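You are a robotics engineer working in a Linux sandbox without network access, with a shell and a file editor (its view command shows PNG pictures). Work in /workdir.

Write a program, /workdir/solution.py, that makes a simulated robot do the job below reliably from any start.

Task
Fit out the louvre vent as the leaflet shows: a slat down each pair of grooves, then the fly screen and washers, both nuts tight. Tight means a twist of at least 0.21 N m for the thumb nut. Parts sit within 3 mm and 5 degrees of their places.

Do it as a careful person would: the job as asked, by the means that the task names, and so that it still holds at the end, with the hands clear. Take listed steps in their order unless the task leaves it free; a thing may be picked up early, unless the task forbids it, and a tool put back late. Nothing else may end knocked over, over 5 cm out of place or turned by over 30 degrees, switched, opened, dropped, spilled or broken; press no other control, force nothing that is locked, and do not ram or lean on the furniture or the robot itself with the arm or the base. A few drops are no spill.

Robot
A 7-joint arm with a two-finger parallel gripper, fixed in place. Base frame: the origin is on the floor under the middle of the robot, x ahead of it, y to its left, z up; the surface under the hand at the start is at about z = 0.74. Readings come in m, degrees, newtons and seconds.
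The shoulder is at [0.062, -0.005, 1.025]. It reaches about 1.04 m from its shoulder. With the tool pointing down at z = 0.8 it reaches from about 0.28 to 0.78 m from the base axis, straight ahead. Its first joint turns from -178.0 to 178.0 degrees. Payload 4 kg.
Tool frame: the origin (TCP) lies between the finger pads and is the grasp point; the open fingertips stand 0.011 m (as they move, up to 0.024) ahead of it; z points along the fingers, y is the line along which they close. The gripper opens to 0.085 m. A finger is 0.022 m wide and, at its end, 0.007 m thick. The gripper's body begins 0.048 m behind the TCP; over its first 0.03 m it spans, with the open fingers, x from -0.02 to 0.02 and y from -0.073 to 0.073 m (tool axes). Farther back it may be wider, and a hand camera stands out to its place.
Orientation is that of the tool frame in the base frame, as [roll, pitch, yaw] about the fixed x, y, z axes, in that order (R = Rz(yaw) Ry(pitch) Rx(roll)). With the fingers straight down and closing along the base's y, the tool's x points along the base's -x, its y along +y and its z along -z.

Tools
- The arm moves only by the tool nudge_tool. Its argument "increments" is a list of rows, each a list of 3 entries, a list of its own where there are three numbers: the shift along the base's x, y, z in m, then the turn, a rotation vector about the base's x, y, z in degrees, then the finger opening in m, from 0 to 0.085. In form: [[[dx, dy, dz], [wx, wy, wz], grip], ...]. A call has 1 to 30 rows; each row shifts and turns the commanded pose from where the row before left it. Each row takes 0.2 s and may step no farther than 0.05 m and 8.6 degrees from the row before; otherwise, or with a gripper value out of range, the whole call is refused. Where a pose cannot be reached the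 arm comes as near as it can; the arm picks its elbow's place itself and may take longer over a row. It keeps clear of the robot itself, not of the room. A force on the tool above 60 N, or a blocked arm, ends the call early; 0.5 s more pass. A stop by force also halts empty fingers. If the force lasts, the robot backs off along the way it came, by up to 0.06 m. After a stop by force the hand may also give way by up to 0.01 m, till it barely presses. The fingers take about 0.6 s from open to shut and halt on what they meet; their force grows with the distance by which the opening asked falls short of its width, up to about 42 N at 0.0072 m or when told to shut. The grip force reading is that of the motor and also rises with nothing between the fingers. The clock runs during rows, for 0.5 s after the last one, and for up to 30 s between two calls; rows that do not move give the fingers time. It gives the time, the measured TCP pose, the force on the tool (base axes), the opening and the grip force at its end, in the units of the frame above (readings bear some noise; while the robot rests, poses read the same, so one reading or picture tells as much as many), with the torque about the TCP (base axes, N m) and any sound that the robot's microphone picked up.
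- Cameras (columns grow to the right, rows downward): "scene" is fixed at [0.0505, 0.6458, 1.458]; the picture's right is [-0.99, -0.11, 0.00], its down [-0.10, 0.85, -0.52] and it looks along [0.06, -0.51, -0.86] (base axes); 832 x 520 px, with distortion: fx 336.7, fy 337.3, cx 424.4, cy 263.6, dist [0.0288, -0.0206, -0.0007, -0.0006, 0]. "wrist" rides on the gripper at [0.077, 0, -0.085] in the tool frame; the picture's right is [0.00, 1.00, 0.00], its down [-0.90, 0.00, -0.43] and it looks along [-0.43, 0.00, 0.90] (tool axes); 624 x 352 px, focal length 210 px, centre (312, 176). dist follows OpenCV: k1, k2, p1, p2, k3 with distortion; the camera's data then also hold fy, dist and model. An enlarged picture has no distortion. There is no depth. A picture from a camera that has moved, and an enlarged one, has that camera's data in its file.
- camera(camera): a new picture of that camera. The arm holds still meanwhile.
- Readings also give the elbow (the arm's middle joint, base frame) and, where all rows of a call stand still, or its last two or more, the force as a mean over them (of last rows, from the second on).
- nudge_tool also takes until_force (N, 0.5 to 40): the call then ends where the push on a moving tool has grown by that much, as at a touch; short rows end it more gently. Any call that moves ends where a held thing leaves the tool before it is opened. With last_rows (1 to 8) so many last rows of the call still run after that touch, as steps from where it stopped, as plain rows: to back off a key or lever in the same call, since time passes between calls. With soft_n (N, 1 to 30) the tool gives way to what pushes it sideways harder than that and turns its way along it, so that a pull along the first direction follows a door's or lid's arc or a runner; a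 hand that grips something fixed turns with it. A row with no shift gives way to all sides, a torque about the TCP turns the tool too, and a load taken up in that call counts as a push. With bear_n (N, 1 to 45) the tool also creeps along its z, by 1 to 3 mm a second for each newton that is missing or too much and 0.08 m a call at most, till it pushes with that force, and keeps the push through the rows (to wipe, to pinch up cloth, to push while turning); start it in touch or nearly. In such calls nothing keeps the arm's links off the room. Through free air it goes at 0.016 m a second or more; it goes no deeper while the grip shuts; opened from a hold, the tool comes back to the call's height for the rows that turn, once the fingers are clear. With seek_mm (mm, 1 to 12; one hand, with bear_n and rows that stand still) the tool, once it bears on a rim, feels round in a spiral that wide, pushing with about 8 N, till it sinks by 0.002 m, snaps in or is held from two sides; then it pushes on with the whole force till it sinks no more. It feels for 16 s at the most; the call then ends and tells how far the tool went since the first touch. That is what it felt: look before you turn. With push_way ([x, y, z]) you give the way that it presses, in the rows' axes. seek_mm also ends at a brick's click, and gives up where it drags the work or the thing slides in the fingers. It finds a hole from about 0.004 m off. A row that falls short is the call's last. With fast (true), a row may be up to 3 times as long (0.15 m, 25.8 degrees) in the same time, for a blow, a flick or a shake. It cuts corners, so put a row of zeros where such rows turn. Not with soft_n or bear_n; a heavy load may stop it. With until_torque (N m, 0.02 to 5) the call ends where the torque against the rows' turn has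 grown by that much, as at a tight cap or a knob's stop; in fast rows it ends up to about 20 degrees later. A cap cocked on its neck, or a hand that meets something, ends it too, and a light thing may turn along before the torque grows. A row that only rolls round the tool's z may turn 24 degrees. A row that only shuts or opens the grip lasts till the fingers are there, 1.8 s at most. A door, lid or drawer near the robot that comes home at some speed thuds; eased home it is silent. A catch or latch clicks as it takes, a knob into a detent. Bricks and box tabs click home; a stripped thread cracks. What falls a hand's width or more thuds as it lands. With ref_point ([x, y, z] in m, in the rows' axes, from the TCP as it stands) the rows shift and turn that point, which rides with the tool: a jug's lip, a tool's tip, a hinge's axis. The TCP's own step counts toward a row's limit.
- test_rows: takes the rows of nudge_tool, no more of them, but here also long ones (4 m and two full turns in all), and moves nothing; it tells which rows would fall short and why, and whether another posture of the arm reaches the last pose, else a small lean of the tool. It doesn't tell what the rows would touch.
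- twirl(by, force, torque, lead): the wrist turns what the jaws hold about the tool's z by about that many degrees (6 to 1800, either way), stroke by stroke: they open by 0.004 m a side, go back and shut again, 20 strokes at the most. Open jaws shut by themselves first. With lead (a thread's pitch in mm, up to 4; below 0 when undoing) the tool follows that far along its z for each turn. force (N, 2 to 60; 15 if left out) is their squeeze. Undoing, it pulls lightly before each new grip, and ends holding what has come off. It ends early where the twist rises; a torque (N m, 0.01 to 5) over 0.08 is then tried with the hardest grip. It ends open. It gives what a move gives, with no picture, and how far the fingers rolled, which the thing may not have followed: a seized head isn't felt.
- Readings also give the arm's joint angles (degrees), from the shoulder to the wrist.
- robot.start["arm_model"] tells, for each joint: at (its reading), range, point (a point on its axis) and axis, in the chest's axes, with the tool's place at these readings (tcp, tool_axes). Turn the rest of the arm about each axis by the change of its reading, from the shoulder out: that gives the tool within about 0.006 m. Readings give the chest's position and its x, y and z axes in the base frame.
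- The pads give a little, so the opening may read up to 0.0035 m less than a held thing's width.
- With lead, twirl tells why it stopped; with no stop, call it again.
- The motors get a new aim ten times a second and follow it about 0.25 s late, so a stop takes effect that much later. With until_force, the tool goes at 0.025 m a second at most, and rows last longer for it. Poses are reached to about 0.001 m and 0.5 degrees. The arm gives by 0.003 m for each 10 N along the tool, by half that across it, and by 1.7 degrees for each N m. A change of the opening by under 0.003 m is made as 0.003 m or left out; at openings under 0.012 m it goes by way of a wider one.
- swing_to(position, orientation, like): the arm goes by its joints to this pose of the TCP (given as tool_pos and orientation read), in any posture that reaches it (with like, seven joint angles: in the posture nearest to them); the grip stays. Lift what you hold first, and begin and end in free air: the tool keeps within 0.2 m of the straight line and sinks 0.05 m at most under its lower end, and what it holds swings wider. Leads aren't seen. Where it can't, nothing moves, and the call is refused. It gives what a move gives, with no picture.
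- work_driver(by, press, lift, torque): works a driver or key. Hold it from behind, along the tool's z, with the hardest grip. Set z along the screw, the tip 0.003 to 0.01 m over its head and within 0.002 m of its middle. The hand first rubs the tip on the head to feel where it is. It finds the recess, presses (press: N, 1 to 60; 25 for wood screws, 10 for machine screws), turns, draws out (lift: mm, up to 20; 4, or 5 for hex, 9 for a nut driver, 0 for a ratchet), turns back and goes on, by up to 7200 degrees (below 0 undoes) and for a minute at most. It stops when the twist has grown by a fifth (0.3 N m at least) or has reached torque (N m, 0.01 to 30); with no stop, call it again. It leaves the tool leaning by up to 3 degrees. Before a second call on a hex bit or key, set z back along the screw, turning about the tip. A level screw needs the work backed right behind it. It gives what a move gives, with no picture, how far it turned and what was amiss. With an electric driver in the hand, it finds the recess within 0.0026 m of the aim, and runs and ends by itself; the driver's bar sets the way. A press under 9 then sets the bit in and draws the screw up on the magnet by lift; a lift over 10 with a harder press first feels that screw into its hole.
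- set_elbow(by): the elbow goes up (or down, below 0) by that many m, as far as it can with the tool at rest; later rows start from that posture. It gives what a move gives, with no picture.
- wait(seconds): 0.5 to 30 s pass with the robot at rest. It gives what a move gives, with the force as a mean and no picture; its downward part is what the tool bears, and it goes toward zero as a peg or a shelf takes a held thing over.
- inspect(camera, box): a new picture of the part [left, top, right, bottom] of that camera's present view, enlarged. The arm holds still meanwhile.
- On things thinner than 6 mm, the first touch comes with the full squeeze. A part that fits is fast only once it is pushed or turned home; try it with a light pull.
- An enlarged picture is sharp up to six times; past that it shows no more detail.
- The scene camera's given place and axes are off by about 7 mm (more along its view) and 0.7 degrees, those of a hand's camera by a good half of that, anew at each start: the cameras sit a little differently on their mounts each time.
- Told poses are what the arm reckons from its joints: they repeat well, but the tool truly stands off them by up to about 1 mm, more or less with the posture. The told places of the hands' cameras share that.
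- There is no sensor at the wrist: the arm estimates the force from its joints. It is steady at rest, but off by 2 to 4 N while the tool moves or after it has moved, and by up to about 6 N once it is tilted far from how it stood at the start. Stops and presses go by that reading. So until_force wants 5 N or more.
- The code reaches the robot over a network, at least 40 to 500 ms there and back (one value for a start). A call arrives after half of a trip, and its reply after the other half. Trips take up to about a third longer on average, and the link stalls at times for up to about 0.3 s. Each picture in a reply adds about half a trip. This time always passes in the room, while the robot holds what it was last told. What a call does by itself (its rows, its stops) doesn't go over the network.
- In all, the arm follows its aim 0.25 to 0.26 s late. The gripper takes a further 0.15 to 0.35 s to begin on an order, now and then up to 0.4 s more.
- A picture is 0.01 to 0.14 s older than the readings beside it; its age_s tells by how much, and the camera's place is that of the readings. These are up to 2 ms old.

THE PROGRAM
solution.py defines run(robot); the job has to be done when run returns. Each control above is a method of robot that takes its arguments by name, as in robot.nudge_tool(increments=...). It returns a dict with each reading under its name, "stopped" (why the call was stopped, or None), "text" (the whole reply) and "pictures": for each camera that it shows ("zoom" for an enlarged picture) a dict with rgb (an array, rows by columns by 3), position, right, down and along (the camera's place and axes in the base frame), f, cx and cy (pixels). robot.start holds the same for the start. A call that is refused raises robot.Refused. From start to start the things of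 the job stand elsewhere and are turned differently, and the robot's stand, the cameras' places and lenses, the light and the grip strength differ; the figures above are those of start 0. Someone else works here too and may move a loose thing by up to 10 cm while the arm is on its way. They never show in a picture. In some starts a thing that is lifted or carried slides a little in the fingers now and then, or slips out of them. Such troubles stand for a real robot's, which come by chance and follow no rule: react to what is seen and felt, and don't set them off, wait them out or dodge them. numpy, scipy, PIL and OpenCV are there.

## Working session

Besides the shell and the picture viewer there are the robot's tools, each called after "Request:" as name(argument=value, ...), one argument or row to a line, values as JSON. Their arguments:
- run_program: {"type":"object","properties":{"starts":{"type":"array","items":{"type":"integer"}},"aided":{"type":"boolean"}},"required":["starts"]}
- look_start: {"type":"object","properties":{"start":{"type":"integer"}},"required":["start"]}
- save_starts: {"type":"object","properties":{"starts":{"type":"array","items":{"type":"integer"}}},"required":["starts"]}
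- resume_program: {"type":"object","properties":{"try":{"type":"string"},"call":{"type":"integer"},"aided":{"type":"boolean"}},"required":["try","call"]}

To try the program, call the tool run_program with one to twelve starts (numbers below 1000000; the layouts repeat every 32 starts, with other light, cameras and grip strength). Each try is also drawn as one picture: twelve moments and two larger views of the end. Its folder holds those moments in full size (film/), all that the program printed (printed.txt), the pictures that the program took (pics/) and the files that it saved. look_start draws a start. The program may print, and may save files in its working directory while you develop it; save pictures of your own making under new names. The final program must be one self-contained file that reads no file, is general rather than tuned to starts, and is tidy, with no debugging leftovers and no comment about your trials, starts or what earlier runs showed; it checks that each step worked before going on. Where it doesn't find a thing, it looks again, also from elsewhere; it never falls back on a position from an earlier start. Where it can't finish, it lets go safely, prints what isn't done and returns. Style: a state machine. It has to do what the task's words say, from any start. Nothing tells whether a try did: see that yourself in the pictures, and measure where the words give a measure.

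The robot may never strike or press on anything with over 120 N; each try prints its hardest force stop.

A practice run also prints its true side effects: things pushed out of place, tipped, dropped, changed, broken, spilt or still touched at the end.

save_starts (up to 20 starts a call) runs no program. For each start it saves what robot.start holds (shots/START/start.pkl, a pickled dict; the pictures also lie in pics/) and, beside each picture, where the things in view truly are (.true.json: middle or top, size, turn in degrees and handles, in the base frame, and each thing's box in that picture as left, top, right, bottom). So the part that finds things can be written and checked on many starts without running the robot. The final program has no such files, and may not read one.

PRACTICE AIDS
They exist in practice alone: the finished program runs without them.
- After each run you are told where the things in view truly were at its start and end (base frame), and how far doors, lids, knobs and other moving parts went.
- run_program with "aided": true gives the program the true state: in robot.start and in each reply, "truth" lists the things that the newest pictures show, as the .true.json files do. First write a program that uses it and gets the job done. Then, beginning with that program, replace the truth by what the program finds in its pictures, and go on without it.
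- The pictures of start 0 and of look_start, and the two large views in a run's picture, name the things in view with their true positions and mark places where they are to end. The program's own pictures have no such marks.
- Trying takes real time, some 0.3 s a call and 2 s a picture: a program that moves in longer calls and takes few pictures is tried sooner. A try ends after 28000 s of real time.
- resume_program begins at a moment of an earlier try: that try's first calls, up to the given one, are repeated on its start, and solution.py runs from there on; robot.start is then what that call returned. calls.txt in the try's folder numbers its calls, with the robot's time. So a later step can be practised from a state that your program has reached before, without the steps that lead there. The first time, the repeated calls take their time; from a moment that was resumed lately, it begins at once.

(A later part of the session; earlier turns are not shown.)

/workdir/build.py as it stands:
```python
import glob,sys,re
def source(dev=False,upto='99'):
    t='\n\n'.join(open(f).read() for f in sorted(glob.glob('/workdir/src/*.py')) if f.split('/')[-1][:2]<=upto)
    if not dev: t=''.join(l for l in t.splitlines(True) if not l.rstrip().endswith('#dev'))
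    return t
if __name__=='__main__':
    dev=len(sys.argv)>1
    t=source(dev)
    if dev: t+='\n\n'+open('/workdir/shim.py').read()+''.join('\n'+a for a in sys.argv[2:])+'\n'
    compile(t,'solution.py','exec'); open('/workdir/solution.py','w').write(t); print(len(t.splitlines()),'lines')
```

```bash
cd /workdir; sed -n 1,400p src/60_job.py
```

```text
# ---------------------------------------------------------------- the job

LOOK_GAP = 0.02
SAFE_HEIGHT = 0.10                             # over the table; nothing of the kit stands taller
SEARCH_PATTERN = np.array([[0, 0]] + [along_bearing(a)[:2] for a in (0, 180, 60, 240, 120, 300)])
TRIES = 8                                      # setbacks in a row before the job is given up


def slid(pose):
    """Where a held thing may be, if it has slid down in the fingers."""
    return [pose.shifted(-drop * UP) for drop in (0, 0.003, 0.006, 0.009)]


class Job:
    """The state machine. Each state is a method that returns the next state, or raises a Setback."""

    def __init__(self, robot):
        self.arm = Arm(robot)
        self.bench = self.arm.bench
        self.calibrated = False
        self.vent = self.leaflet = self.rack = self.screen = None
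        self.racked, self.strays = {}, {}      # slats that stand in the rack, or have fallen: name -> pose
        self.rings = {}                        # washers and nuts that lie about: name -> (kind, pose)
        self.seated = 0                        # slats in their grooves, counted from the near side
        self.screen_on = False
        self.washers_on, self.nuts_on, self.nuts_tight = [False] * 2, [False] * 2, [False] * 2
        self.fitting = None                    # the state that fits the thing in the hand
        self.checking = None                   # the state that checks the thing last let go
        self.taken_at = None                   # the tool's pose where that thing was picked up
        self.along = 0.0                       # how far along their length slats are set off in the grooves
        self.setbacks = 0

    def undone(self):
        steps = {f"slat {i + 1}": i < self.seated for i in range(SLATS)}
        steps["fly screen"] = self.screen_on
        for i, side in enumerate(("left", "right")):
            steps.update({f"{side} washer": self.washers_on[i], f"{side} nut": self.nuts_on[i],
                          f"tightening the {side} nut": self.nuts_tight[i]})
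        return [step for step, done in steps.items() if not done]

    def choose_step(self):
        if self.arm.load:
            return self.fitting
        if self.checking:
            return self.checking
        if self.seated < SLATS:
            return self.choose_slat if self.racked or self.strays else self.find_slats
        if not self.screen_on:
            return self.take_screen if self.screen else self.find_screen
        if not all(self.washers_on + self.nuts_on) and self.nuts_on == self.nuts_tight:
            self.kind = NUT if all(self.washers_on) else WASHER
            return self.take_ring if any(kind is self.kind for kind, _ in self.rings.values()) else self.find_rings
        return self.finish if all(self.nuts_tight) else self.tighten_nut

    def step_done(self):
        self.setbacks, self.checking = 0, None
        self.set_vent(self.vent)
        return self.choose_step

    def picked_up(self, fitting, lift):
        self.fitting, self.taken_at = fitting, self.arm.pose
        if not self.arm.step(lift, stride=0.015, until_force=20):
            raise Setback("the part did not come up")
        return fitting

    # -- setbacks and the end

    def after_setback(self, trouble):
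        print("setback:", trouble)
        note("SETBACK", str(trouble))  #dev
        self.setbacks += 1
        return self.recover if self.setbacks <= TRIES else self.give_up

    def back_off(self):
        arm = self.arm
        if not arm.load and arm.grip < arm.gap - 0.001:
            arm.jaws(min(arm.gap + 0.01, 0.085))
        arm.step(0.03 * (arm.held.R[:, 2] if arm.load else UP))
        arm.step(UP * max(0.0, self.bench.table + SAFE_HEIGHT + 0.06 - arm.pose.p[2]), stride=0.02)

    def recover(self):
        """Backs off, and forgets where things were: they may have been moved or dropped."""
        self.back_off()
        self.racked, self.strays, self.screen, self.rings = {}, {}, None, {}
        return self.find_vent if self.calibrated else self.survey

    def give_up(self):
        """Sets down what is held where it was picked up."""
        arm = self.arm
        try:
            self.back_off()
            if arm.load:
                arm.travel(self.taken_at.shifted(SAFE_HEIGHT * UP), self.taken_at)
                arm.move(self.taken_at, until_force=8)
                arm.release(arm.gap + 0.008)
                self.back_off()
        except (Setback, arm.robot.Refused) as trouble:
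            print("setback:", trouble)
        print("not done:", ", ".join(self.undone()))

    def finish(self):
        self.back_off()
        self.arm.look_at(self.vent.p, 0.3, self.vent.yaw)  #dev
        print("done: six slats, the fly screen and both washers are in place, and both nuts are tight")

    # -- finding the vent

    def set_vent(self, pose):
        self.vent = pose
        self.bench.put("vent", pose, VENT_BODY)
        for groove in range(self.seated):
            self.bench.put(f"slat seated {groove}", in_groove(pose, groove, 1, SLAT_SEATED), SLAT_BODY)
        if self.screen_on:
            self.bench.put("screen", pose.shifted(SCREEN_THICK * UP), SCREEN_BODY)
        for stud in (0, 1):
            if self.washers_on[stud]:
                kind = NUT if self.nuts_on[stud] else WASHER
                self.bench.put(f"stud {stud}", on_stud(pose, stud, kind.rest), kind.body)

    def spot_vent(self, view, near, reach, yaws):
        """The vent's pose, one way round or the other, if its rim shows near a place."""
        for _, pose in search([view], VENT_RIM if self.screen_on else VENT, near, reach, yaws, count=3):
            fit = Fit([view], VENT_RIM, pose, (10, 10, 0.5 if self.calibrated else 10, 0, 0, 4), 10)
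            if fit.support > 0.6 and fit.count > 100 and abs(fit.pose.p[2] - near[2]) < 0.03:
                return fit.pose
        return None

    def survey(self):
        arm = self.arm
        arm.grip = LOOK_GAP
        arm.step(UP * max(0.0, TABLE_Z + 0.38 - arm.pose.p[2]), stride=0.03)
        for azimuth in (10, -35, 55, -80, 100):
            spot = np.r_[arm.kin.shoulder[:2], TABLE_Z + VENT_HEIGHT] + 0.42 * along_bearing(azimuth)
            self.overviews = [arm.look_at(spot, 0.42, azimuth + 90)]
            vent = self.spot_vent(self.overviews[0], spot, 0.4, range(-90, 90, 2))
            if vent:
                self.set_vent(Pose.flat(*vent.p, azimuth + wrap(vent.yaw - azimuth, 180)))
                return self.calibrate
        raise Setback("the vent is not to be seen")

    def find_vent(self):
        arm = self.arm
        for distance, turned in ((0.36, 0), (0.42, 60), (0.42, -60)):
            arm.look_at(self.vent.p, distance, self.vent.yaw + turned)
            view = self.look_past_load()
            vent = self.spot_vent(view, self.vent.p, 0.16, self.vent.yaw + np.arange(-50, 51, 2))
            if vent:
                self.set_vent(vent)
                self.find_leaflet([view])
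                return self.choose_step
        raise Setback("the vent is not to be seen")

    def find_leaflet(self, views):
        behind = self.vent.out([0.25, 0, -VENT_HEIGHT])
        found = search(views, LEAFLET, behind, 0.2, self.vent.yaw + np.arange(-30, 31, 2), count=3)
        fit = found and best_fit(views, LEAFLET, [pose for _, pose in found], LEVEL, 8)
        if fit and fit.support > (0.7 if self.calibrated else 0.4):
            self.leaflet = fit.pose
            self.bench.put("leaflet", fit.pose, LEAFLET_BODY)

    def calibrate(self):
        """Views of the vent from several sides tell how the camera sits on the hand."""
        arm, views = self.arm, self.overviews
        views.append(arm.look_at(self.vent.out([0.08, 0, 0]), 0.42, self.vent.yaw))
        self.find_leaflet(views[-1:])
        outward = arm.kin.azimuth(self.vent.p)
        for heading, tilt, aside in [(-80, 30, 0), (-80, 5, 0), (-45, -15, 0), (-30, 0, -0.16), (0, -20, 0),
                                     (0, 25, 0), (30, 0, 0.16), (45, -15, 0), (80, 10, 0)]:
            pose = arm.view_from(self.vent.out([0, aside, 0]), 0.28, outward + heading, tilt)
            if arm.can_stand(pose):
                arm.travel(pose)
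                views.append(arm.look())
        fit = Fit(views, VENT_RIM, self.vent, (10, 10, 10, 0, 0, 4), 14, arm.mount)
        fit = Fit(views, VENT, self.facing_top(views, fit), (10, 10, 10, 0, 0, 4), 3, fit.mount)
        note("mount", fit.mount, "vent", fit.pose.p, fit.pose.yaw, len(views))  #dev
        if fit.support < 0.8 or len(views) < 5:
            raise Setback("the views of the vent do not agree")
        arm.mount = fit.mount
        for view in views:
            view.camera = view.told.adjusted(arm.mount)
        self.bench.table = fit.pose.p[2] - VENT_HEIGHT
        self.set_vent(fit.pose)
        self.find_leaflet(views)
        self.calibrated = True
        return self.step_done

    @staticmethod
    def facing_top(views, fit):
        """Of the vent's two ways round, the one whose grooves fall on the dark lines in its walls."""
        grooves = np.array([in_groove(Pose([0, 0, 0]), groove, side, depth).out([VENT_INNER[1], 0, -SLAT_WIDE])
                            for groove in range(SLATS) for side in (1, -1) for depth in (0.02, 0.03, 0.04)])

        def brightness(vent):
            shades = []
            for view in views:
                view.camera = view.told.adjusted(fit.mount)
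                rgb, seen = view.colours(vent.out(grooves))
                facing = (vent.into(view.camera.p)[1] - grooves[:, 1]) * -np.sign(grooves[:, 1]) > 0.08
                shades += list(rgb[seen & facing].mean(1) / view.level)
            note("groove shade", np.mean(shades))  #dev
            return np.mean(shades)

        return min((fit.pose * Pose.flat(0, 0, 0, yaw) for yaw in (0, 180)), key=brightness)

    def look_past_load(self):
        arm = self.arm
        through_mesh = arm.load and arm.load[1] is SCREEN_BOX
        view = arm.look(blur=1.6 if through_mesh else 0.7)
        for box in SCREEN_BARS if through_mesh else [arm.load[1]] if arm.load else []:
            view.cover(arm.held.out(corners(box, 0.002)))
        return view

    def measure_vent(self, view=None):
        """Measures the vent anew from where the hand is, as the arm's reckoning varies with its posture."""
        view = view or self.look_past_load()
        if self.screen_on:
            view.cover(self.vent.shifted(SCREEN_THICK * UP).out(corners(SCREEN_BOX * [0.97, 0.97, 1])))
        fit = Fit([view], VENT_RIM if self.screen_on else VENT, self.vent, (3, 3, 0.5, 0, 0, 1), 4)
        if fit.support < 0.6 or fit.doubt[:2].max() > 0.5:
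            raise Setback("the vent is not where it was")
        self.set_vent(fit.pose)

    def hide_leaflet(self, view):
        """Leaves the leaflet with its pictures out of a search."""
        if self.leaflet:
            points = self.bench.bodies["leaflet"]
            view.cover(points[view.depth(points) > 0.02])
        return view

    def hide_known(self, view):
        view.cover(self.vent.out(corners(VENT_BOX)))
        return self.hide_leaflet(view)

    # -- slats

    def note_slat(self, slats, pose):
        name = f"slat loose {len(self.racked) + len(self.strays)}"
        slats[name] = pose
        self.bench.put(name, pose, SLAT_BODY)

    def red_patches(self, views):
        return RedPatches([self.hide_leaflet(view) for view in views], self.bench.named("slat"), self.vent)

    def find_slats(self):
        """Looks for slats in the rack and then, if some are missing, all round."""
        arm, bench = self.arm, self.bench
        top = np.r_[self.vent.p[:2], bench.table + SLAT_RACKED]
        middle = self.rack.p if self.rack else RedPatches(list(map(self.hide_known, self.overviews))).densest(top, 0.6)[0]
        top[:2] = middle[:2]
        views = [self.hide_leaflet(view) for view in arm.look_round(top, 0.36)]
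        bench.remove("slat loose")
        for slat in racked_slats(views, top):
            self.note_slat(self.racked, slat)
        if len(self.racked) == SLATS:
            self.rack = Pose.flat(*np.mean([slat.p[:2] for slat in self.racked.values()], 0), bench.table, slat.yaw)
            bench.put("rack", self.rack, RACK_BODY)
        for spot in [top, *self.vent.out([[0, 0, 0], [0.05, -0.3, 0], [0.2, 0.45, 0], [0.25, 0.15, 0]])]:
            while self.seated + len(self.racked) + len(self.strays) < SLATS:
                views = views or [arm.look_at(spot, 0.42)]
                near, amount = self.red_patches(views).densest(np.r_[spot[:2], bench.table + 0.03], 0.3)
                note("red at", near, amount)  #dev
                stray = amount > 0.05 and self.red_patches(arm.look_round(near, 0.3)).stray_slat(near, bench.table)
                if not stray:
                    break
                self.note_slat(self.strays, stray)
            views = None
        note("slats", len(self.racked), len(self.strays))  #dev
        if not (self.racked or self.strays):
            raise Setback("no slat is to be seen")
        return self.choose_step

    def choose_slat(self):
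        """Fallen slats come first: by their faces if a finger gets under them, else by their edges."""
        arm = self.arm
        for plan, state in ((lambda: plan_slat(arm, self.vent, self.seated, self.strays), self.take_stray),
                            (lambda: plan_edge_grip(arm, self.vent, self.strays), self.take_by_edges),
                            (lambda: plan_slat(arm, self.vent, self.seated, self.racked), self.take_slat)):
            self.plan = plan()
            if self.plan:
                note("plan", self.seated, self.plan.name, self.plan.dev)  #dev
                return state
        raise Setback("no slat can be brought to its grooves")

    def slat_taken(self, fitting, lift):
        self.bench.remove(self.plan.name)
        for slats in (self.racked, self.strays):
            slats.pop(self.plan.name, None)
        self.along, self.squarings = self.along / 2, 0
        return self.picked_up(fitting, lift)

    def take_by_edges(self):
        arm, plan = self.arm, self.plan
        above, take = (plan.face * Pose(back * UP) * plan.grip for back in (0.06, 0))
        arm.jaws(SLAT_SPAN)
        arm.travel(above, take)
        if not (arm.move(take, stride=0.006, until_force=10) and arm.settle(take, 0.0004)):
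            raise Setback("the fingers met something over the fallen slat")
        arm.jaws(0.0)
        if abs(arm.gap - SLAT_WIDE) > 0.004:
            raise Setback("the fingers did not close on the fallen slat")
        arm.hold(arm.pose * plan.grip.inverse(), SLAT_FACE_BOX)
        return self.slat_taken(self.lay_out_slat, SLAT_LIFT * UP)

    def lay_out_slat(self):
        arm = self.arm

        def hand(height):
            return arm.carrying(laid_out(self.vent, self.plan.heading).shifted(height * UP))

        arm.travel(hand(0.05), hand(0))
        arm.move(hand(0.02), until_force=10)
        arm.move(hand(0), stride=0.003, until_force=10)
        arm.release(SLAT_SPAN)
        arm.step(0.05 * UP)
        self.strays[self.plan.name] = laid_out(self.vent, self.plan.heading) * SLAT_FACE.inverse()
        self.bench.put(self.plan.name, self.strays[self.plan.name], SLAT_BODY)
        return self.choose_step

    def take_stray(self):
        """The jaws go over the upper edge of a slat that leans or lies, and right it as they shut and rise."""
        arm, plan = self.arm, self.plan
        above, take = (plan.slat * plan.seat * Pose(back * UP) * plan.grip for back in (0.06, 0))
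        arm.jaws(plan.opening)
        arm.travel(above, take)
        if not (arm.move(take, stride=0.006, until_force=10) and arm.settle(take, 0.0006)):
            raise Setback("the fingers met something over the fallen slat")
        arm.jaws(0.0)
        note("scoop", arm.gap, arm.force)  #dev
        rise = SLAT_WIDE * max(0.0, (plan.slat * plan.seat).R[2, 2] - plan.slat.R[2, 2])
        arm.step(rise * UP, stride=0.002)
        note("scoop", arm.gap, arm.force)  #dev
        if not 0.003 < arm.gap < 0.009:
            raise Setback("the fingers did not close on the fallen slat")
        arm.hold(arm.pose * plan.grip.inverse(), SLAT_BOX)
        self.held_true = False
        return self.slat_taken(self.carry_slat, SLAT_LIFT * UP)

    def take_slat(self):
        arm, plan = self.arm, self.plan
        grip = plan.seat * plan.grip
        over = (plan.slat * grip).shifted(0.05 * UP)
        ahead = SLAT_HALF - grip.out(CAMERA.p)[0] - 0.17 * max(0.0, plan.grip.R[0, 2] - 0.55)
        places = [over.shifted(share * ahead * plan.slat.R[:, 0]) for share in (1, 0.6, 0.3, 0)]
        arm.travel(next(pose for pose in places if pose is places[-1] or arm.kin.posture(pose, over)[1] > 6), over)
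        arm.jaws(plan.opening)
        wide = arm.look()
        found = search([wide], SLAT, plan.slat.p, 0.02, plan.slat.yaw + np.arange(-3, 3.1, 0.5), 0.0015)
        fit = found and Fit([wide], SLAT, found[0][1], LEVEL, 2.5)
        if not fit or fit.support < 0.7:
            raise Setback("the slat is not where it was")
        views = [wide, arm.zoom(fit.pose.out(SLAT_END))]
        fit = Fit(views, SLAT, fit.pose, LEVEL, 2)
        if fit.support < 0.7 or fit.doubt[0] > 0.2:
            raise Setback("the slat is not where it was")
        slat, take = fit.pose, fit.pose * grip
        arm.move(take.shifted(0.03 * UP), stride=0.02)
        if not (arm.move(take, until_force=8) and arm.settle(take, 0.0005)):
            raise Setback("the fingers met something over the slat")
        last = [arm.look(), arm.zoom(slat.out(SLAT_END))]
        if Fit(last, SLAT, slat, (1, 1, 0, 0, 0, 0.5), 2).support < 0.7:
            raise Setback("the slat is not where it was")
        slat = Fit(views + last, SLAT, slat, (2, 2, 0.7, 0, 0, 1), 1.5).pose
        arm.jaws(0.0)
        if not 0.003 < arm.gap < 0.009:
            raise Setback("the fingers did not close on the slat")
        self.hold_slat(slat, 6)
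        return self.slat_taken(self.carry_slat, SLAT_LIFT * arm.held.R[:, 2])

    def hold_slat(self, slat, *zooms):
        """Notes how a slat of known height lies in the fingers. Its end shows how far out it reaches."""
        arm = self.arm
        held = arm.pose.inverse() * slat
        along = unit(held.R[:, 0] * [1, 0, 1])
        arm.load = (Pose(held.p * [1, 0, 1], np.c_[along, [0, -1, 0], np.cross(along, [0, -1, 0])]), SLAT_BOX)
        for times in zooms:
            arm.hold(arm.held * Pose([self.slat_end(times) or 0.0, 0, 0]))
        self.held_true = True

    def slat_end(self, times=6):
        """How much farther out than reckoned the held slat's end shows, as it does when it rises."""
        arm = self.arm
        view = arm.zoom(arm.held.out(SLAT_END), times)
        fits = (Fit([view], SLAT, arm.held * Pose([x, 0, 0]), (5, 1, 0, 0, 0, 0), 4)
                for x in sorted(np.arange(-0.024, 0.025, 0.006), key=abs))
        return next((arm.held.into(fit.pose.p)[0] for fit in fits if fit.doubt[0] < 0.6 / times and fit.support > 0.6), None)

    def carry_slat(self):
        arm, plan = self.arm, self.plan
        arm.travel(*map(arm.carrying, way_into_groove(self.vent, plan.groove, plan.side)))
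        self.measure_vent()
        self.end = self.slat_end()
        note("slat shift", self.end and self.end * 1e3)  #dev
        steady = self.held_true and self.end is not None and abs(self.end) < SLAT_STIRRED
        return self.insert_slat if steady else self.square_slat

    def insert_slat(self):
        arm, plan = self.arm, self.plan

        def hand(depth):
            return arm.carrying(in_groove(self.vent, plan.groove, plan.side, depth, self.along))
```

```bash
cd /workdir; sed -n 401,800p src/60_job.py
```

```text
        arm.move(hand(-0.012), until_force=10)
        self.measure_vent()
        arm.move(hand(-0.005), until_force=10)
        arm.settle(hand(-0.005), point=arm.load[0].out([0, 0, -SLAT_WIDE]))
        deepest = max(0.02, release_depth(self.bench, self.vent, plan.groove, plan.side, arm.load[0].inverse()))
        for depth, enough, stirred in ((0.006, 0.0048, SLAT_STIRRED), (deepest, 0.7 * deepest, 2 * SLAT_STIRRED)):
            arm.move(hand(depth), until_force=12)
            reached = -in_groove(self.vent, plan.groove, plan.side, 0).into(arm.held.p)[2]
            tipped = np.radians(rotvec(hand(depth).R.T @ arm.pose.R)[1]) * SLAT_HALF
            end = self.slat_end()
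            note("enter", self.along * 1e3, depth, "at", reached * 1e3, "rise", end and (end - self.end) * 1e3, "tip", tipped * 1e3, arm.force)  #dev
            if end is None or abs(end - self.end) > stirred or reached < enough:
                if end is not None:            # the end that lands on the vent's face tips up
                    self.along = np.clip(self.along - 0.0007 * np.sign(2 * (end - self.end) + tipped), -0.002, 0.002)
                self.held_true = False
                arm.move(hand(-0.035))
                return self.square_slat
        away = hand(-0.012)
        arm.release(SLAT_RELEASE)
        self.checking, self.pressed = self.check_slat, False
        arm.move(away)
        arm.step(0.03 * UP)
        return self.check_slat

    def square_slat(self):
        """A slat that has shifted in the fingers is pressed on an end of the vent's face.
        That levels it and brings its edges to a known height."""
        arm, plan = self.arm, self.plan
        self.squarings += 1
        if self.squarings % 6 == 0:
            raise Setback("the slat does not enter its grooves")

        def hand(foot, height):
            return arm.carrying(foot.shifted(height * UP))

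        foot = max((standing(self.vent, u, plan.side) for u in (-SLAT_STAND, SLAT_STAND)),
                   key=lambda foot: min(12, arm.kin.posture(arm.pose, hand(foot, 0.05), hand(foot, 0))[1])
                   - 20 * np.linalg.norm(foot.p - arm.held.p))
        arm.travel(hand(foot, 0.05), hand(foot, 0))
        arm.move(hand(foot, 0.003), until_force=12)
        free = arm.force
        note("touch", foot.into(arm.held.p) * 1e3, arm.force)  #dev
        arm.bear_down(SLAT_PRESS)
        note("press", foot.into(arm.held.p) * 1e3, rotvec(foot.R.T @ arm.held.R), arm.force)  #dev
        if (arm.force - free)[2] < 0.5 * SLAT_PRESS:
            raise Setback("the slat does not come to rest on the vent")
        across = self.vent.R[:, 0]
        self.hold_slat(foot.shifted(-across * arm.pose.into(foot.p)[1] / (across @ arm.pose.R[:, 1])), 2, 6)
        note("squared", foot.into(arm.held.p) * 1e3, (arm.load[0] * plan.grip).p * 1e3, rotvec((arm.load[0] * plan.grip).R), arm.force)  #dev
        arm.step(0.05 * UP)
        return self.carry_slat

    def check_slat(self):
        """Sees whether the slat has slid home."""
        arm = self.arm
        heading = self.vent.yaw + 90 * np.sign(wrap(arm.pose.yaw - self.vent.yaw))
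        self.measure_vent(arm.look_at(self.vent.out([0.05, 0, 0]), 0.3, heading))
        self.proud = self.slat_height(arm.zoom(self.vent.out([GROOVE_U[self.seated], 0, 0]), 1.8), self.seated)
        note("height", self.seated, self.proud and self.proud * 1e3)  #dev
        if self.proud is not None and self.proud < 0.0025:
            self.seated += 1
            return self.step_done
        if self.proud is not None and not self.pressed:
            return self.press_slat
        self.checking = None
        raise Setback("the slat is not down its grooves")

    def slat_height(self, view, groove):
        """How far the higher end of the slat in a pair of grooves is from home, or None without a slat."""
        home = in_groove(self.vent, groove, 1, SLAT_SEATED)
        for rise in np.arange(0, 0.026, 0.005):
            fit = Fit([view], SLAT_BROW, home * Pose(rise * UP), (0, 0.2, 4, 0, 2, 0), 2)
            rgb, seen = view.colours(fit.pose.out(grid((-0.09, 0, 0), (0.09, 0, 0))))
            height = home.into(fit.pose.out([SLAT_END, -SLAT_END]))[:, 2].max()
            if fit.support > 0.8 and fit.count > 20 and height < 0.03 and np.percentile(redness(rgb[seen]), 10) > 0.12:
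                return height
        return None

    def press_slat(self):
        """Pushes a slat that has stuck on down its grooves, with the shut fingers."""
        arm, self.pressed = self.arm, True
        home = in_groove(self.vent, self.seated, 1, SLAT_SEATED)
        axes = hand_axes(self.vent.yaw + 90 * np.sign(wrap(arm.pose.yaw - self.vent.yaw)))
        above, down = (Pose(home.out(rise * UP) + fingertip(0) * UP, axes) for rise in (self.proud + 0.015, 0))
        arm.jaws(0.0)
        arm.travel(above.shifted(0.03 * UP), down)
        arm.move(above, until_force=10)
        arm.move(down, stride=0.004, until_force=12)
        arm.step(0.05 * UP)
        return self.check_slat

    # -- the screen

    def find_screen(self):
        """Looks for the screen on the table, or aslant where it has fallen."""
        arm = self.arm
        for v in (-0.2, -0.4, 0.0):
            view = self.hide_leaflet(arm.look_at(self.vent.out([0, v, 0]), 0.45))
            found = [pose for height in (-VENT_HEIGHT, -VENT_HEIGHT / 2, 0) for _, pose in search(
                [view], SCREEN, self.vent.out([0, 0, height + SCREEN_THICK]), 0.65, range(-90, 90, 2), count=2)]
            rough = [Fit([view], SCREEN, pose, (20, 20, 20, 10, 10, 6), 20).pose for pose in found]
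            fit = rough and best_fit([view], SCREEN, rough, (10, 10, 10, 4, 4, 4), 6)
            if fit and fit.support > 0.55 and fit.count > 200:
                note("screen", fit.pose.p, fit.pose.R[:, 2], fit.support, fit.count)  #dev
                self.screen = fit.pose
                self.bench.put("screen", fit.pose, SCREEN_BODY)
                return self.choose_step
        raise Setback("the screen is not to be seen")

    def take_screen(self):
        arm = self.arm
        ways = []
        for flip, lean in itertools.product((0, 180), (0, 10, 20)):
            screen = self.screen * Pose.flat(0, 0, 0, flip)
            axes = hand_axes(0, lean)
            grip = Pose([0, 0, 0.002 + 0.011 * abs(axes[2, 0]) - fingertip(0) * axes[2, 2]], axes)
            slack = arm.kin.posture((screen * grip).shifted(0.11 * UP), screen * grip)[1]
            ways.append((min(slack, 25) - 0.5 * lean - 0.02 * abs(wrap(screen.yaw - self.vent.yaw)), screen, grip))
        _, screen, grip = max(ways, key=lambda way: way[0])
        arm.travel((screen * grip).shifted(0.09 * UP), screen * grip)
        arm.jaws(0.04)
        fit = Fit([arm.look()], SCREEN + SCREEN_HOLES, screen, (10, 10, 4, 2, 2, 4), 6)
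        if fit.support < 0.55:
            raise Setback("the screen is not where it was")
        take = fit.pose * grip
        arm.move(take.shifted(0.03 * UP))
        if not (arm.move(take, until_force=8) and arm.settle(take, 0.0005)):
            raise Setback("the fingers met something over the screen")
        fit = Fit([arm.look()], SCREEN + SCREEN_HOLES, fit.pose, (3, 3, 2, 1, 1, 2), 3)
        if fit.support < 0.55:
            raise Setback("the screen is not where it was")
        arm.jaws(0.0)
        if not 0.010 < arm.gap < 0.017:
            raise Setback("the fingers did not close on the handle")
        arm.hold(fit.pose, SCREEN_BOX)
        self.bench.remove("screen")
        self.screen = None
        return self.picked_up(self.fit_screen, 0.11 * UP)

    def screen_in_hand(self):
        arm, outline = self.arm, SCREEN + SCREEN_HOLES
        wide = arm.look()
        fit = best_fit([wide], outline, slid(arm.held), (2, 0.7, 3, 0.5, 3, 0.5), 4)
        views = [wide] + [arm.zoom(fit.pose.out([0, v, 0])) for v in STUD_V]
        fit = Fit(views, outline, fit.pose, (2, 1, 2, 1, 2, 1), 1.5)
        if fit.support < 0.7:
            raise Setback("the screen is not in the hand")
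        note("screen moved", (arm.held.inverse() * fit.pose).p * 1e3, rotvec((arm.held.inverse() * fit.pose).R))  #dev
        arm.hold(fit.pose)

    def fit_screen(self):
        arm = self.arm

        def hand(height, off=(0, 0)):
            return arm.carrying(self.vent * Pose([*off, height + SCREEN_THICK]))

        arm.travel(hand(STUD_HEIGHT + 0.04), hand(0))
        for off in SEARCH_PATTERN * 0.002:
            self.screen_in_hand()
            self.measure_vent()
            arm.move(hand(STUD_HEIGHT + 0.005, off), until_force=10)
            arm.settle(hand(STUD_HEIGHT + 0.005, off))
            arm.move(hand(STUD_HEIGHT - 0.01, off), stride=0.004, until_force=7)
            note("enter", off, (self.vent.inverse() * arm.held).p * 1e3, arm.force)  #dev
            if self.vent.into(arm.held.p)[2] - SCREEN_THICK < STUD_HEIGHT - 0.007:
                break
            arm.move(hand(STUD_HEIGHT + 0.03, off))
        else:
            raise Setback("the screen does not go over the studs")
        arm.move(hand(-0.001, off), until_force=8)
        note("down", (self.vent.inverse() * arm.held).p * 1e3, arm.force)  #dev
        arm.release(0.03)
        arm.step(0.08 * UP)
        return self.check_screen

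    def check_screen(self):
        place = self.vent.shifted(SCREEN_THICK * UP)
        fit = Fit([self.arm.look()], SCREEN, place, (2, 2, 4, 2, 2, 1), 4)
        edges = corners(SCREEN_BOX)
        if fit.support < 0.6 or abs(fit.pose.out(edges) - place.out(edges)).max() > 0.003:
            raise Setback("the screen does not lie flat on the vent")
        self.screen_on = True
        return self.step_done

    # -- washers and nuts

    def spot_rings(self, view, spot, reach, sink):
        """Notes the washers and nuts that lie at the height of a spot, to `sink` mm, and within reach of it."""
        known = [on_stud(self.vent, stud, 0) for stud in (0, 1) if self.washers_on[stud]]
        for kind in (NUT, WASHER):
            for score, pose in search([view], kind.disc, spot + kind.height * UP, reach, cell=0.002, count=4):
                others = known + [ring for _, ring in self.rings.values()]
                if score > 0.5 and all(np.linalg.norm((pose.p - other.p)[:2]) > 0.02 for other in others):
                    ring = kind.resting(self.arm.zoom(pose.p), pose.p, spot[2], sink)
                    if ring:
                        name = f"ring {len(self.rings)}"
                        self.rings[name] = (kind, ring)
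                        self.bench.put(name, ring, kind.body)

    def find_rings(self):
        """Looks over the table and then, for one that may have fallen there, over the screen."""
        arm = self.arm
        missing = self.washers_on.count(False) + self.nuts_on.count(False)
        self.rings = {}
        self.bench.remove("ring")
        for u, v in [(0.17, -0.08), (0.15, -0.33), (-0.02, -0.3), (0.17, 0.15), (0.3, -0.35), (0, 0.3), (-0.1, -0.5)]:
            if len(self.rings) < missing:
                spot = self.vent.out([u, v, -VENT_HEIGHT])
                self.spot_rings(self.hide_known(arm.look_at(spot, 0.36)), spot, 0.25, 0)
        if len(self.rings) < missing:
            arm.look_at(self.vent.p, 0.28, self.vent.yaw)
            for spot in self.vent.out([[u, 0, SCREEN_THICK / 2] for u in (-0.08, 0, 0.08)]):
                view = arm.zoom(spot, 2.7)
                high, low = (cv2.morphologyEx(view.rgb, way, np.ones((9, 9))) for way in (cv2.MORPH_CLOSE, cv2.MORPH_OPEN))
                view.rgb = high + 5 * (high - low)     # the mesh turns bright, and what is smooth stays as it is
                self.spot_rings(view, spot, 0.15, 3)
        if not any(kind is self.kind for kind, _ in self.rings.values()):
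            raise Setback(f"no {self.kind.name} is to be seen")
        return self.choose_step

    def next_ring(self):
        return next((name, ring) for name, (kind, ring) in self.rings.items() if kind is self.kind)

    def right_ring(self):
        """Turns a ring that stands on its rim or lies upside down, and lets it settle."""
        arm, kind = self.arm, self.kind
        name, ring = self.next_ring()
        take, self.put = plan_righting(arm, self.vent, kind, name, ring)
        arm.jaws(kind.opening)
        arm.travel(take.shifted(0.06 * UP), take)
        if not (arm.move(take, stride=0.006, until_force=10) and arm.settle(take, 0.0006)):
            raise Setback(f"the fingers met something over the {kind.name}")
        self.grip_ring(name, ring)
        return self.picked_up(self.set_ring_down, 0.05 * UP)

    def set_ring_down(self):
        arm = self.arm
        arm.travel(self.put.shifted(0.05 * UP), self.put)
        arm.move(self.put, until_force=10)
        arm.release(self.kind.opening)
        return self.after_setback(f"the {self.kind.name} had toppled, and has been turned")

    def grip_ring(self, name, ring):
        arm, kind = self.arm, self.kind
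        arm.jaws(kind.squeeze)
        note("gripped", arm.gap)  #dev
        if abs(arm.gap - 2 * kind.radius) > 0.0035:
            raise Setback(f"the fingers did not close on the {kind.name}")
        arm.hold(ring, kind.box)
        self.bench.remove(name)
        del self.rings[name]

    def take_ring(self):
        arm, kind = self.arm, self.kind
        self.stud = (self.nuts_on if kind is NUT else self.washers_on).index(False)
        name, ring = self.next_ring()
        if ring.R[2, 2] < 0.9:
            return self.right_ring
        ring, grip, self.heading = plan_ring(arm, self.vent, kind, name, ring, self.stud)
        note("plan", kind.name, ring.yaw, grip.p, self.heading)  #dev
        arm.travel((ring * grip).shifted(0.09 * UP), ring * grip)
        arm.jaws(kind.opening)
        for rise, reach in ((0.02, 6), (0, 3), (None, 3)):
            view, on_table = arm.zoom(ring.p, 5), ring.p[2] < self.vent.p[2]
            fit = Fit([self.hide_known(view) if on_table else view], kind.outline, ring,
                      (4, 4, 0.5 if on_table else 2, 0, 0, kind.pitch // 10), reach)
            if fit.support < 0.6:
                raise Setback(f"the {kind.name} is not where it was")
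            ring = fit.pose
            if rise is not None and not arm.move((ring * grip).shifted(rise * UP), until_force=8):
                raise Setback(f"the fingers met something over the {kind.name}")
            if rise == 0:
                arm.settle(ring * grip, 0.0005)
        self.grip_ring(name, ring)
        self.ring_in_hand()
        return self.picked_up(self.fit_ring, 0.09 * UP)

    def ring_in_hand(self):
        arm, kind = self.arm, self.kind
        fit = best_fit([arm.zoom(arm.held.p, 5)], kind.outline, slid(arm.held), (1, 1, 2, 0, 4, kind.pitch // 10), 2)
        if fit.support < 0.6:
            raise Setback(f"the {kind.name} does not show in the hand")
        note("ring moved", (arm.held.inverse() * fit.pose).p * 1e3, rotvec((arm.held.inverse() * fit.pose).R), fit.support)  #dev
        arm.hold(fit.pose)

    def measure_stud(self, stud):
        self.measure_vent()
        tip = on_stud(self.vent, stud, STUD_HEIGHT)
        fit = Fit([self.arm.zoom(tip.p)], STUD_TIP, tip, (1.5, 1.5, 0, 0, 0, 0), 1.2)
        if fit.support > 0.7 and fit.count > 30:
            self.set_vent(self.vent.shifted(fit.pose.p - tip.p))

    def fit_ring(self):
        arm, kind, stud = self.arm, self.kind, self.stud
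        tip = STUD_HEIGHT + kind.height

        def hand(height, off=(0, 0)):
            return arm.carrying(on_stud(self.vent, stud, height, self.heading) * Pose([*off, 0]))

        arm.travel(hand(tip + 0.035), hand(kind.rest))
        for off in SEARCH_PATTERN * 0.0012:
            self.ring_in_hand()
            self.measure_stud(stud)
            arm.move(hand(tip + 0.003, off), until_force=10)
            arm.settle(hand(tip + 0.003, off), point=arm.load[0].p)
            arm.move(hand(tip - 0.007, off), stride=0.003, until_force=6)
            note("enter", off, (on_stud(self.vent, stud, tip, self.heading).inverse() * arm.held).p * 1e3, arm.force)  #dev
            if self.vent.into(arm.held.p)[2] < tip - 0.005:
                break
            arm.move(hand(tip + 0.035, off))
        else:
            raise Setback(f"the {kind.name} does not go onto its stud")
        arm.move(hand(kind.rest, off), until_force=6)
        note("down", (on_stud(self.vent, stud, kind.rest, self.heading).inverse() * arm.held).p * 1e3, arm.force)  #dev
        self.placed = arm.held
        arm.release(kind.opening)
        arm.step(0.04 * UP)
        return self.check_ring

    def ring_height(self, kind, stud, expected):
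        """How high over the vent the top of a ring is that sits on a stud, or None if it does not."""
        place = on_stud(self.vent, stud, expected, self.arm.pose.yaw)
        starts = [pose.shifted(rise * UP) for pose in kind.turns(place) for rise in (0, 0.004, -0.004)]
        fit = best_fit([self.arm.zoom(place.p)], kind.outline, starts, (0.7, 0.7, 4, 0, 2, kind.pitch // 10 * 3), 3)
        note("ring height", kind.name, place.into(fit.pose.p) * 1e3, fit.support)  #dev
        on_axis = fit.support > 0.6 and np.linalg.norm(place.into(fit.pose.p)[:2]) < 0.003
        return self.vent.into(fit.pose.p)[2] if on_axis else None

    def check_ring(self):
        kind = self.kind
        height = self.ring_height(kind, self.stud, kind.rest)
        if height is None:
            raise Setback(f"the {kind.name} is not on its stud")
        (self.nuts_on if kind is NUT else self.washers_on)[self.stud] = True
        self.nut_height = height
        return self.step_done

    def tighten_nut(self):
        arm = self.arm
        stud = next(i for i in (0, 1) if self.nuts_on[i] and not self.nuts_tight[i])

        def hand(height):
            return on_stud(self.vent, stud, height, self.vent.yaw - 90 * np.sign(STUD_V[stud])) * ring_grip(NUT, 0)

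        arm.travel(hand(NUT.rest + 0.045), hand(NUT_HOME))
        arm.jaws(NUT.opening)
        if not (arm.move(hand(self.nut_height), until_force=8) and arm.settle(hand(self.nut_height))):
            raise Setback("the fingers met something over the nut")
        for _ in range(5):
            arm.read(arm.robot.twirl(by=1800, lead=1.0, torque=NUT_TORQUE))
            note("twirl", hand(NUT_HOME).into(arm.pose.p) * 1e3)  #dev
            if arm.stopped:
                break
        tight = "torque asked" in (arm.stopped or "")
        arm.jaws(NUT.opening)
        arm.step(0.04 * UP)
        self.nut_height = self.ring_height(NUT, stud, NUT_HOME + 0.001)
        self.nuts_on[stud] = self.nut_height is not None
        if not (self.nuts_on[stud] and tight and self.nut_height < NUT_HOME + 0.002):
            raise Setback("the nut is not yet down and tight")
        self.nuts_tight[stud] = True
        return self.step_done


def run(robot):
    job = Job(robot)
    state = job.survey
    while state:
        note("STATE", state.__name__)  #dev
        try:
            state = state()
        except (Setback, robot.Refused) as trouble:
            state = job.after_setback(trouble)
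            state = dev_hook(job, state, trouble)  #dev
```

```bash
cd /workdir; cat rec.py; cat t30.py; python rec.py 022_start3 337; cp v1.png v2.png; python rec.py 022_start6 194 295
```

```text
"""helpers to read a run's record"""
import pickle,glob,sys,cv2,numpy as np
import build
G={}
exec(build.source(False),G); globals().update({k:v for k,v in G.items() if not k.startswith('__')})
def folder(tag):
    return '/workdir/runs/'+tag
def load(tag):
    out=[]; f=open(folder(tag)+'/rec.pkl','rb')
    while True:
        try: out.append(pickle.load(f))
        except EOFError: break
    return out
def pic(c):
    ps=c['reply']['pictures']
    p=ps.get('zoom') or ps.get('wrist') or ps.get('scene')
    return dict(p,rgb=cv2.imdecode(p['rgb'],1)) if p else None
def calls(R): return {r['n']:r for r in R if r['kind']=='call'}
def sheet(ims,cols,out,sc=1.0):
    ims=[cv2.resize(i,None,fx=sc,fy=sc,interpolation=cv2.INTER_AREA if sc<1 else cv2.INTER_CUBIC) for i in ims]
    h=max(i.shape[0] for i in ims); w=max(i.shape[1] for i in ims); rows=-(-len(ims)//cols)
    S=np.zeros((rows*h,cols*w,3),np.uint8)
    for k,i in enumerate(ims): S[k//cols*h:k//cols*h+i.shape[0],k%cols*w:k%cols*w+i.shape[1]]=i
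    cv2.imwrite(out,S[...,::-1])
def overlay(R,n,fits=True,last=True):
    c=calls(R)[n]; p=pic(c); im=p['rgb'].copy()
    if fits:
        F=[r for r in R if r['kind']=='fit' and any(v[0]==n for v in r['views'])]
        for r in (F[-1:] if last else F):
            v=[v for v in r['views'] if v[0]==n][-1]
            pts=Pose(*r['pose']).out(r['outline'][0]); s=Pose(v[1],v[2]).into(pts)
            px=p['f']*s[:,:2]/np.maximum(s[:,2:],0.005)+[p['cx']-0.5,p['cy']-0.5]
            free=np.unpackbits(v[3])[:im.shape[0]*im.shape[1]].reshape(im.shape[:2])
            for x,y in px:
                if 0<=x<im.shape[1]-1 and 0<=y<im.shape[0]-1: im[int(round(y)),int(round(x))]=(0,255,255) if free[int(y),int(x)] else (255,0,255)
    cv2.putText(im,str(n),(5,18),0,0.6,(255,255,0),2)
    return im
if __name__=='__main__':
    a=sys.argv[1:]; R=load(a[0]); opts=[x for x in a[1:] if x.startswith('-')]; ns=[int(x) for x in a[1:] if not x.startswith('-')]
    ims=[overlay(R,n,'-raw' not in opts,'-all' not in opts) for n in ns]
    sheet(ims,1 if len(ims)==1 else 2 if len(ims)<=6 else 3,'/workdir/v1.png',2 if len(ims)==1 else 1.2 if len(ims)<=6 else 0.9)
from t14 import *
for tag in sys.argv[1:]:
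    R=load(tag); C=calls(R); m=mount_of(tag); seen=[]
    for l in open(folder(tag)+'/log.txt'):
        g=re.match(r'(\d+) \d+s ring (nut|washer) (\S+) (\d+) \[(.*?)\] \[(.*?)\]',l)
        if not g or float(g[3])<0.5: continue
        p=np.array(g[5].split(),float); ax=np.array(g[6].split(),float); n=int(g[1])
        if any(np.linalg.norm(p-q)<0.01 for q in seen) or ax[2]>.9 and float(g[3])>.85: continue
        seen.append(p); v=getview(C,n,m)
        print(tag,n,g[2],g[3],g[4],p.round(3),'ax',ax.round(1),'angle %.0f'%np.degrees(np.arcsin(abs(unit(v.camera.p-p)@ax))))
```

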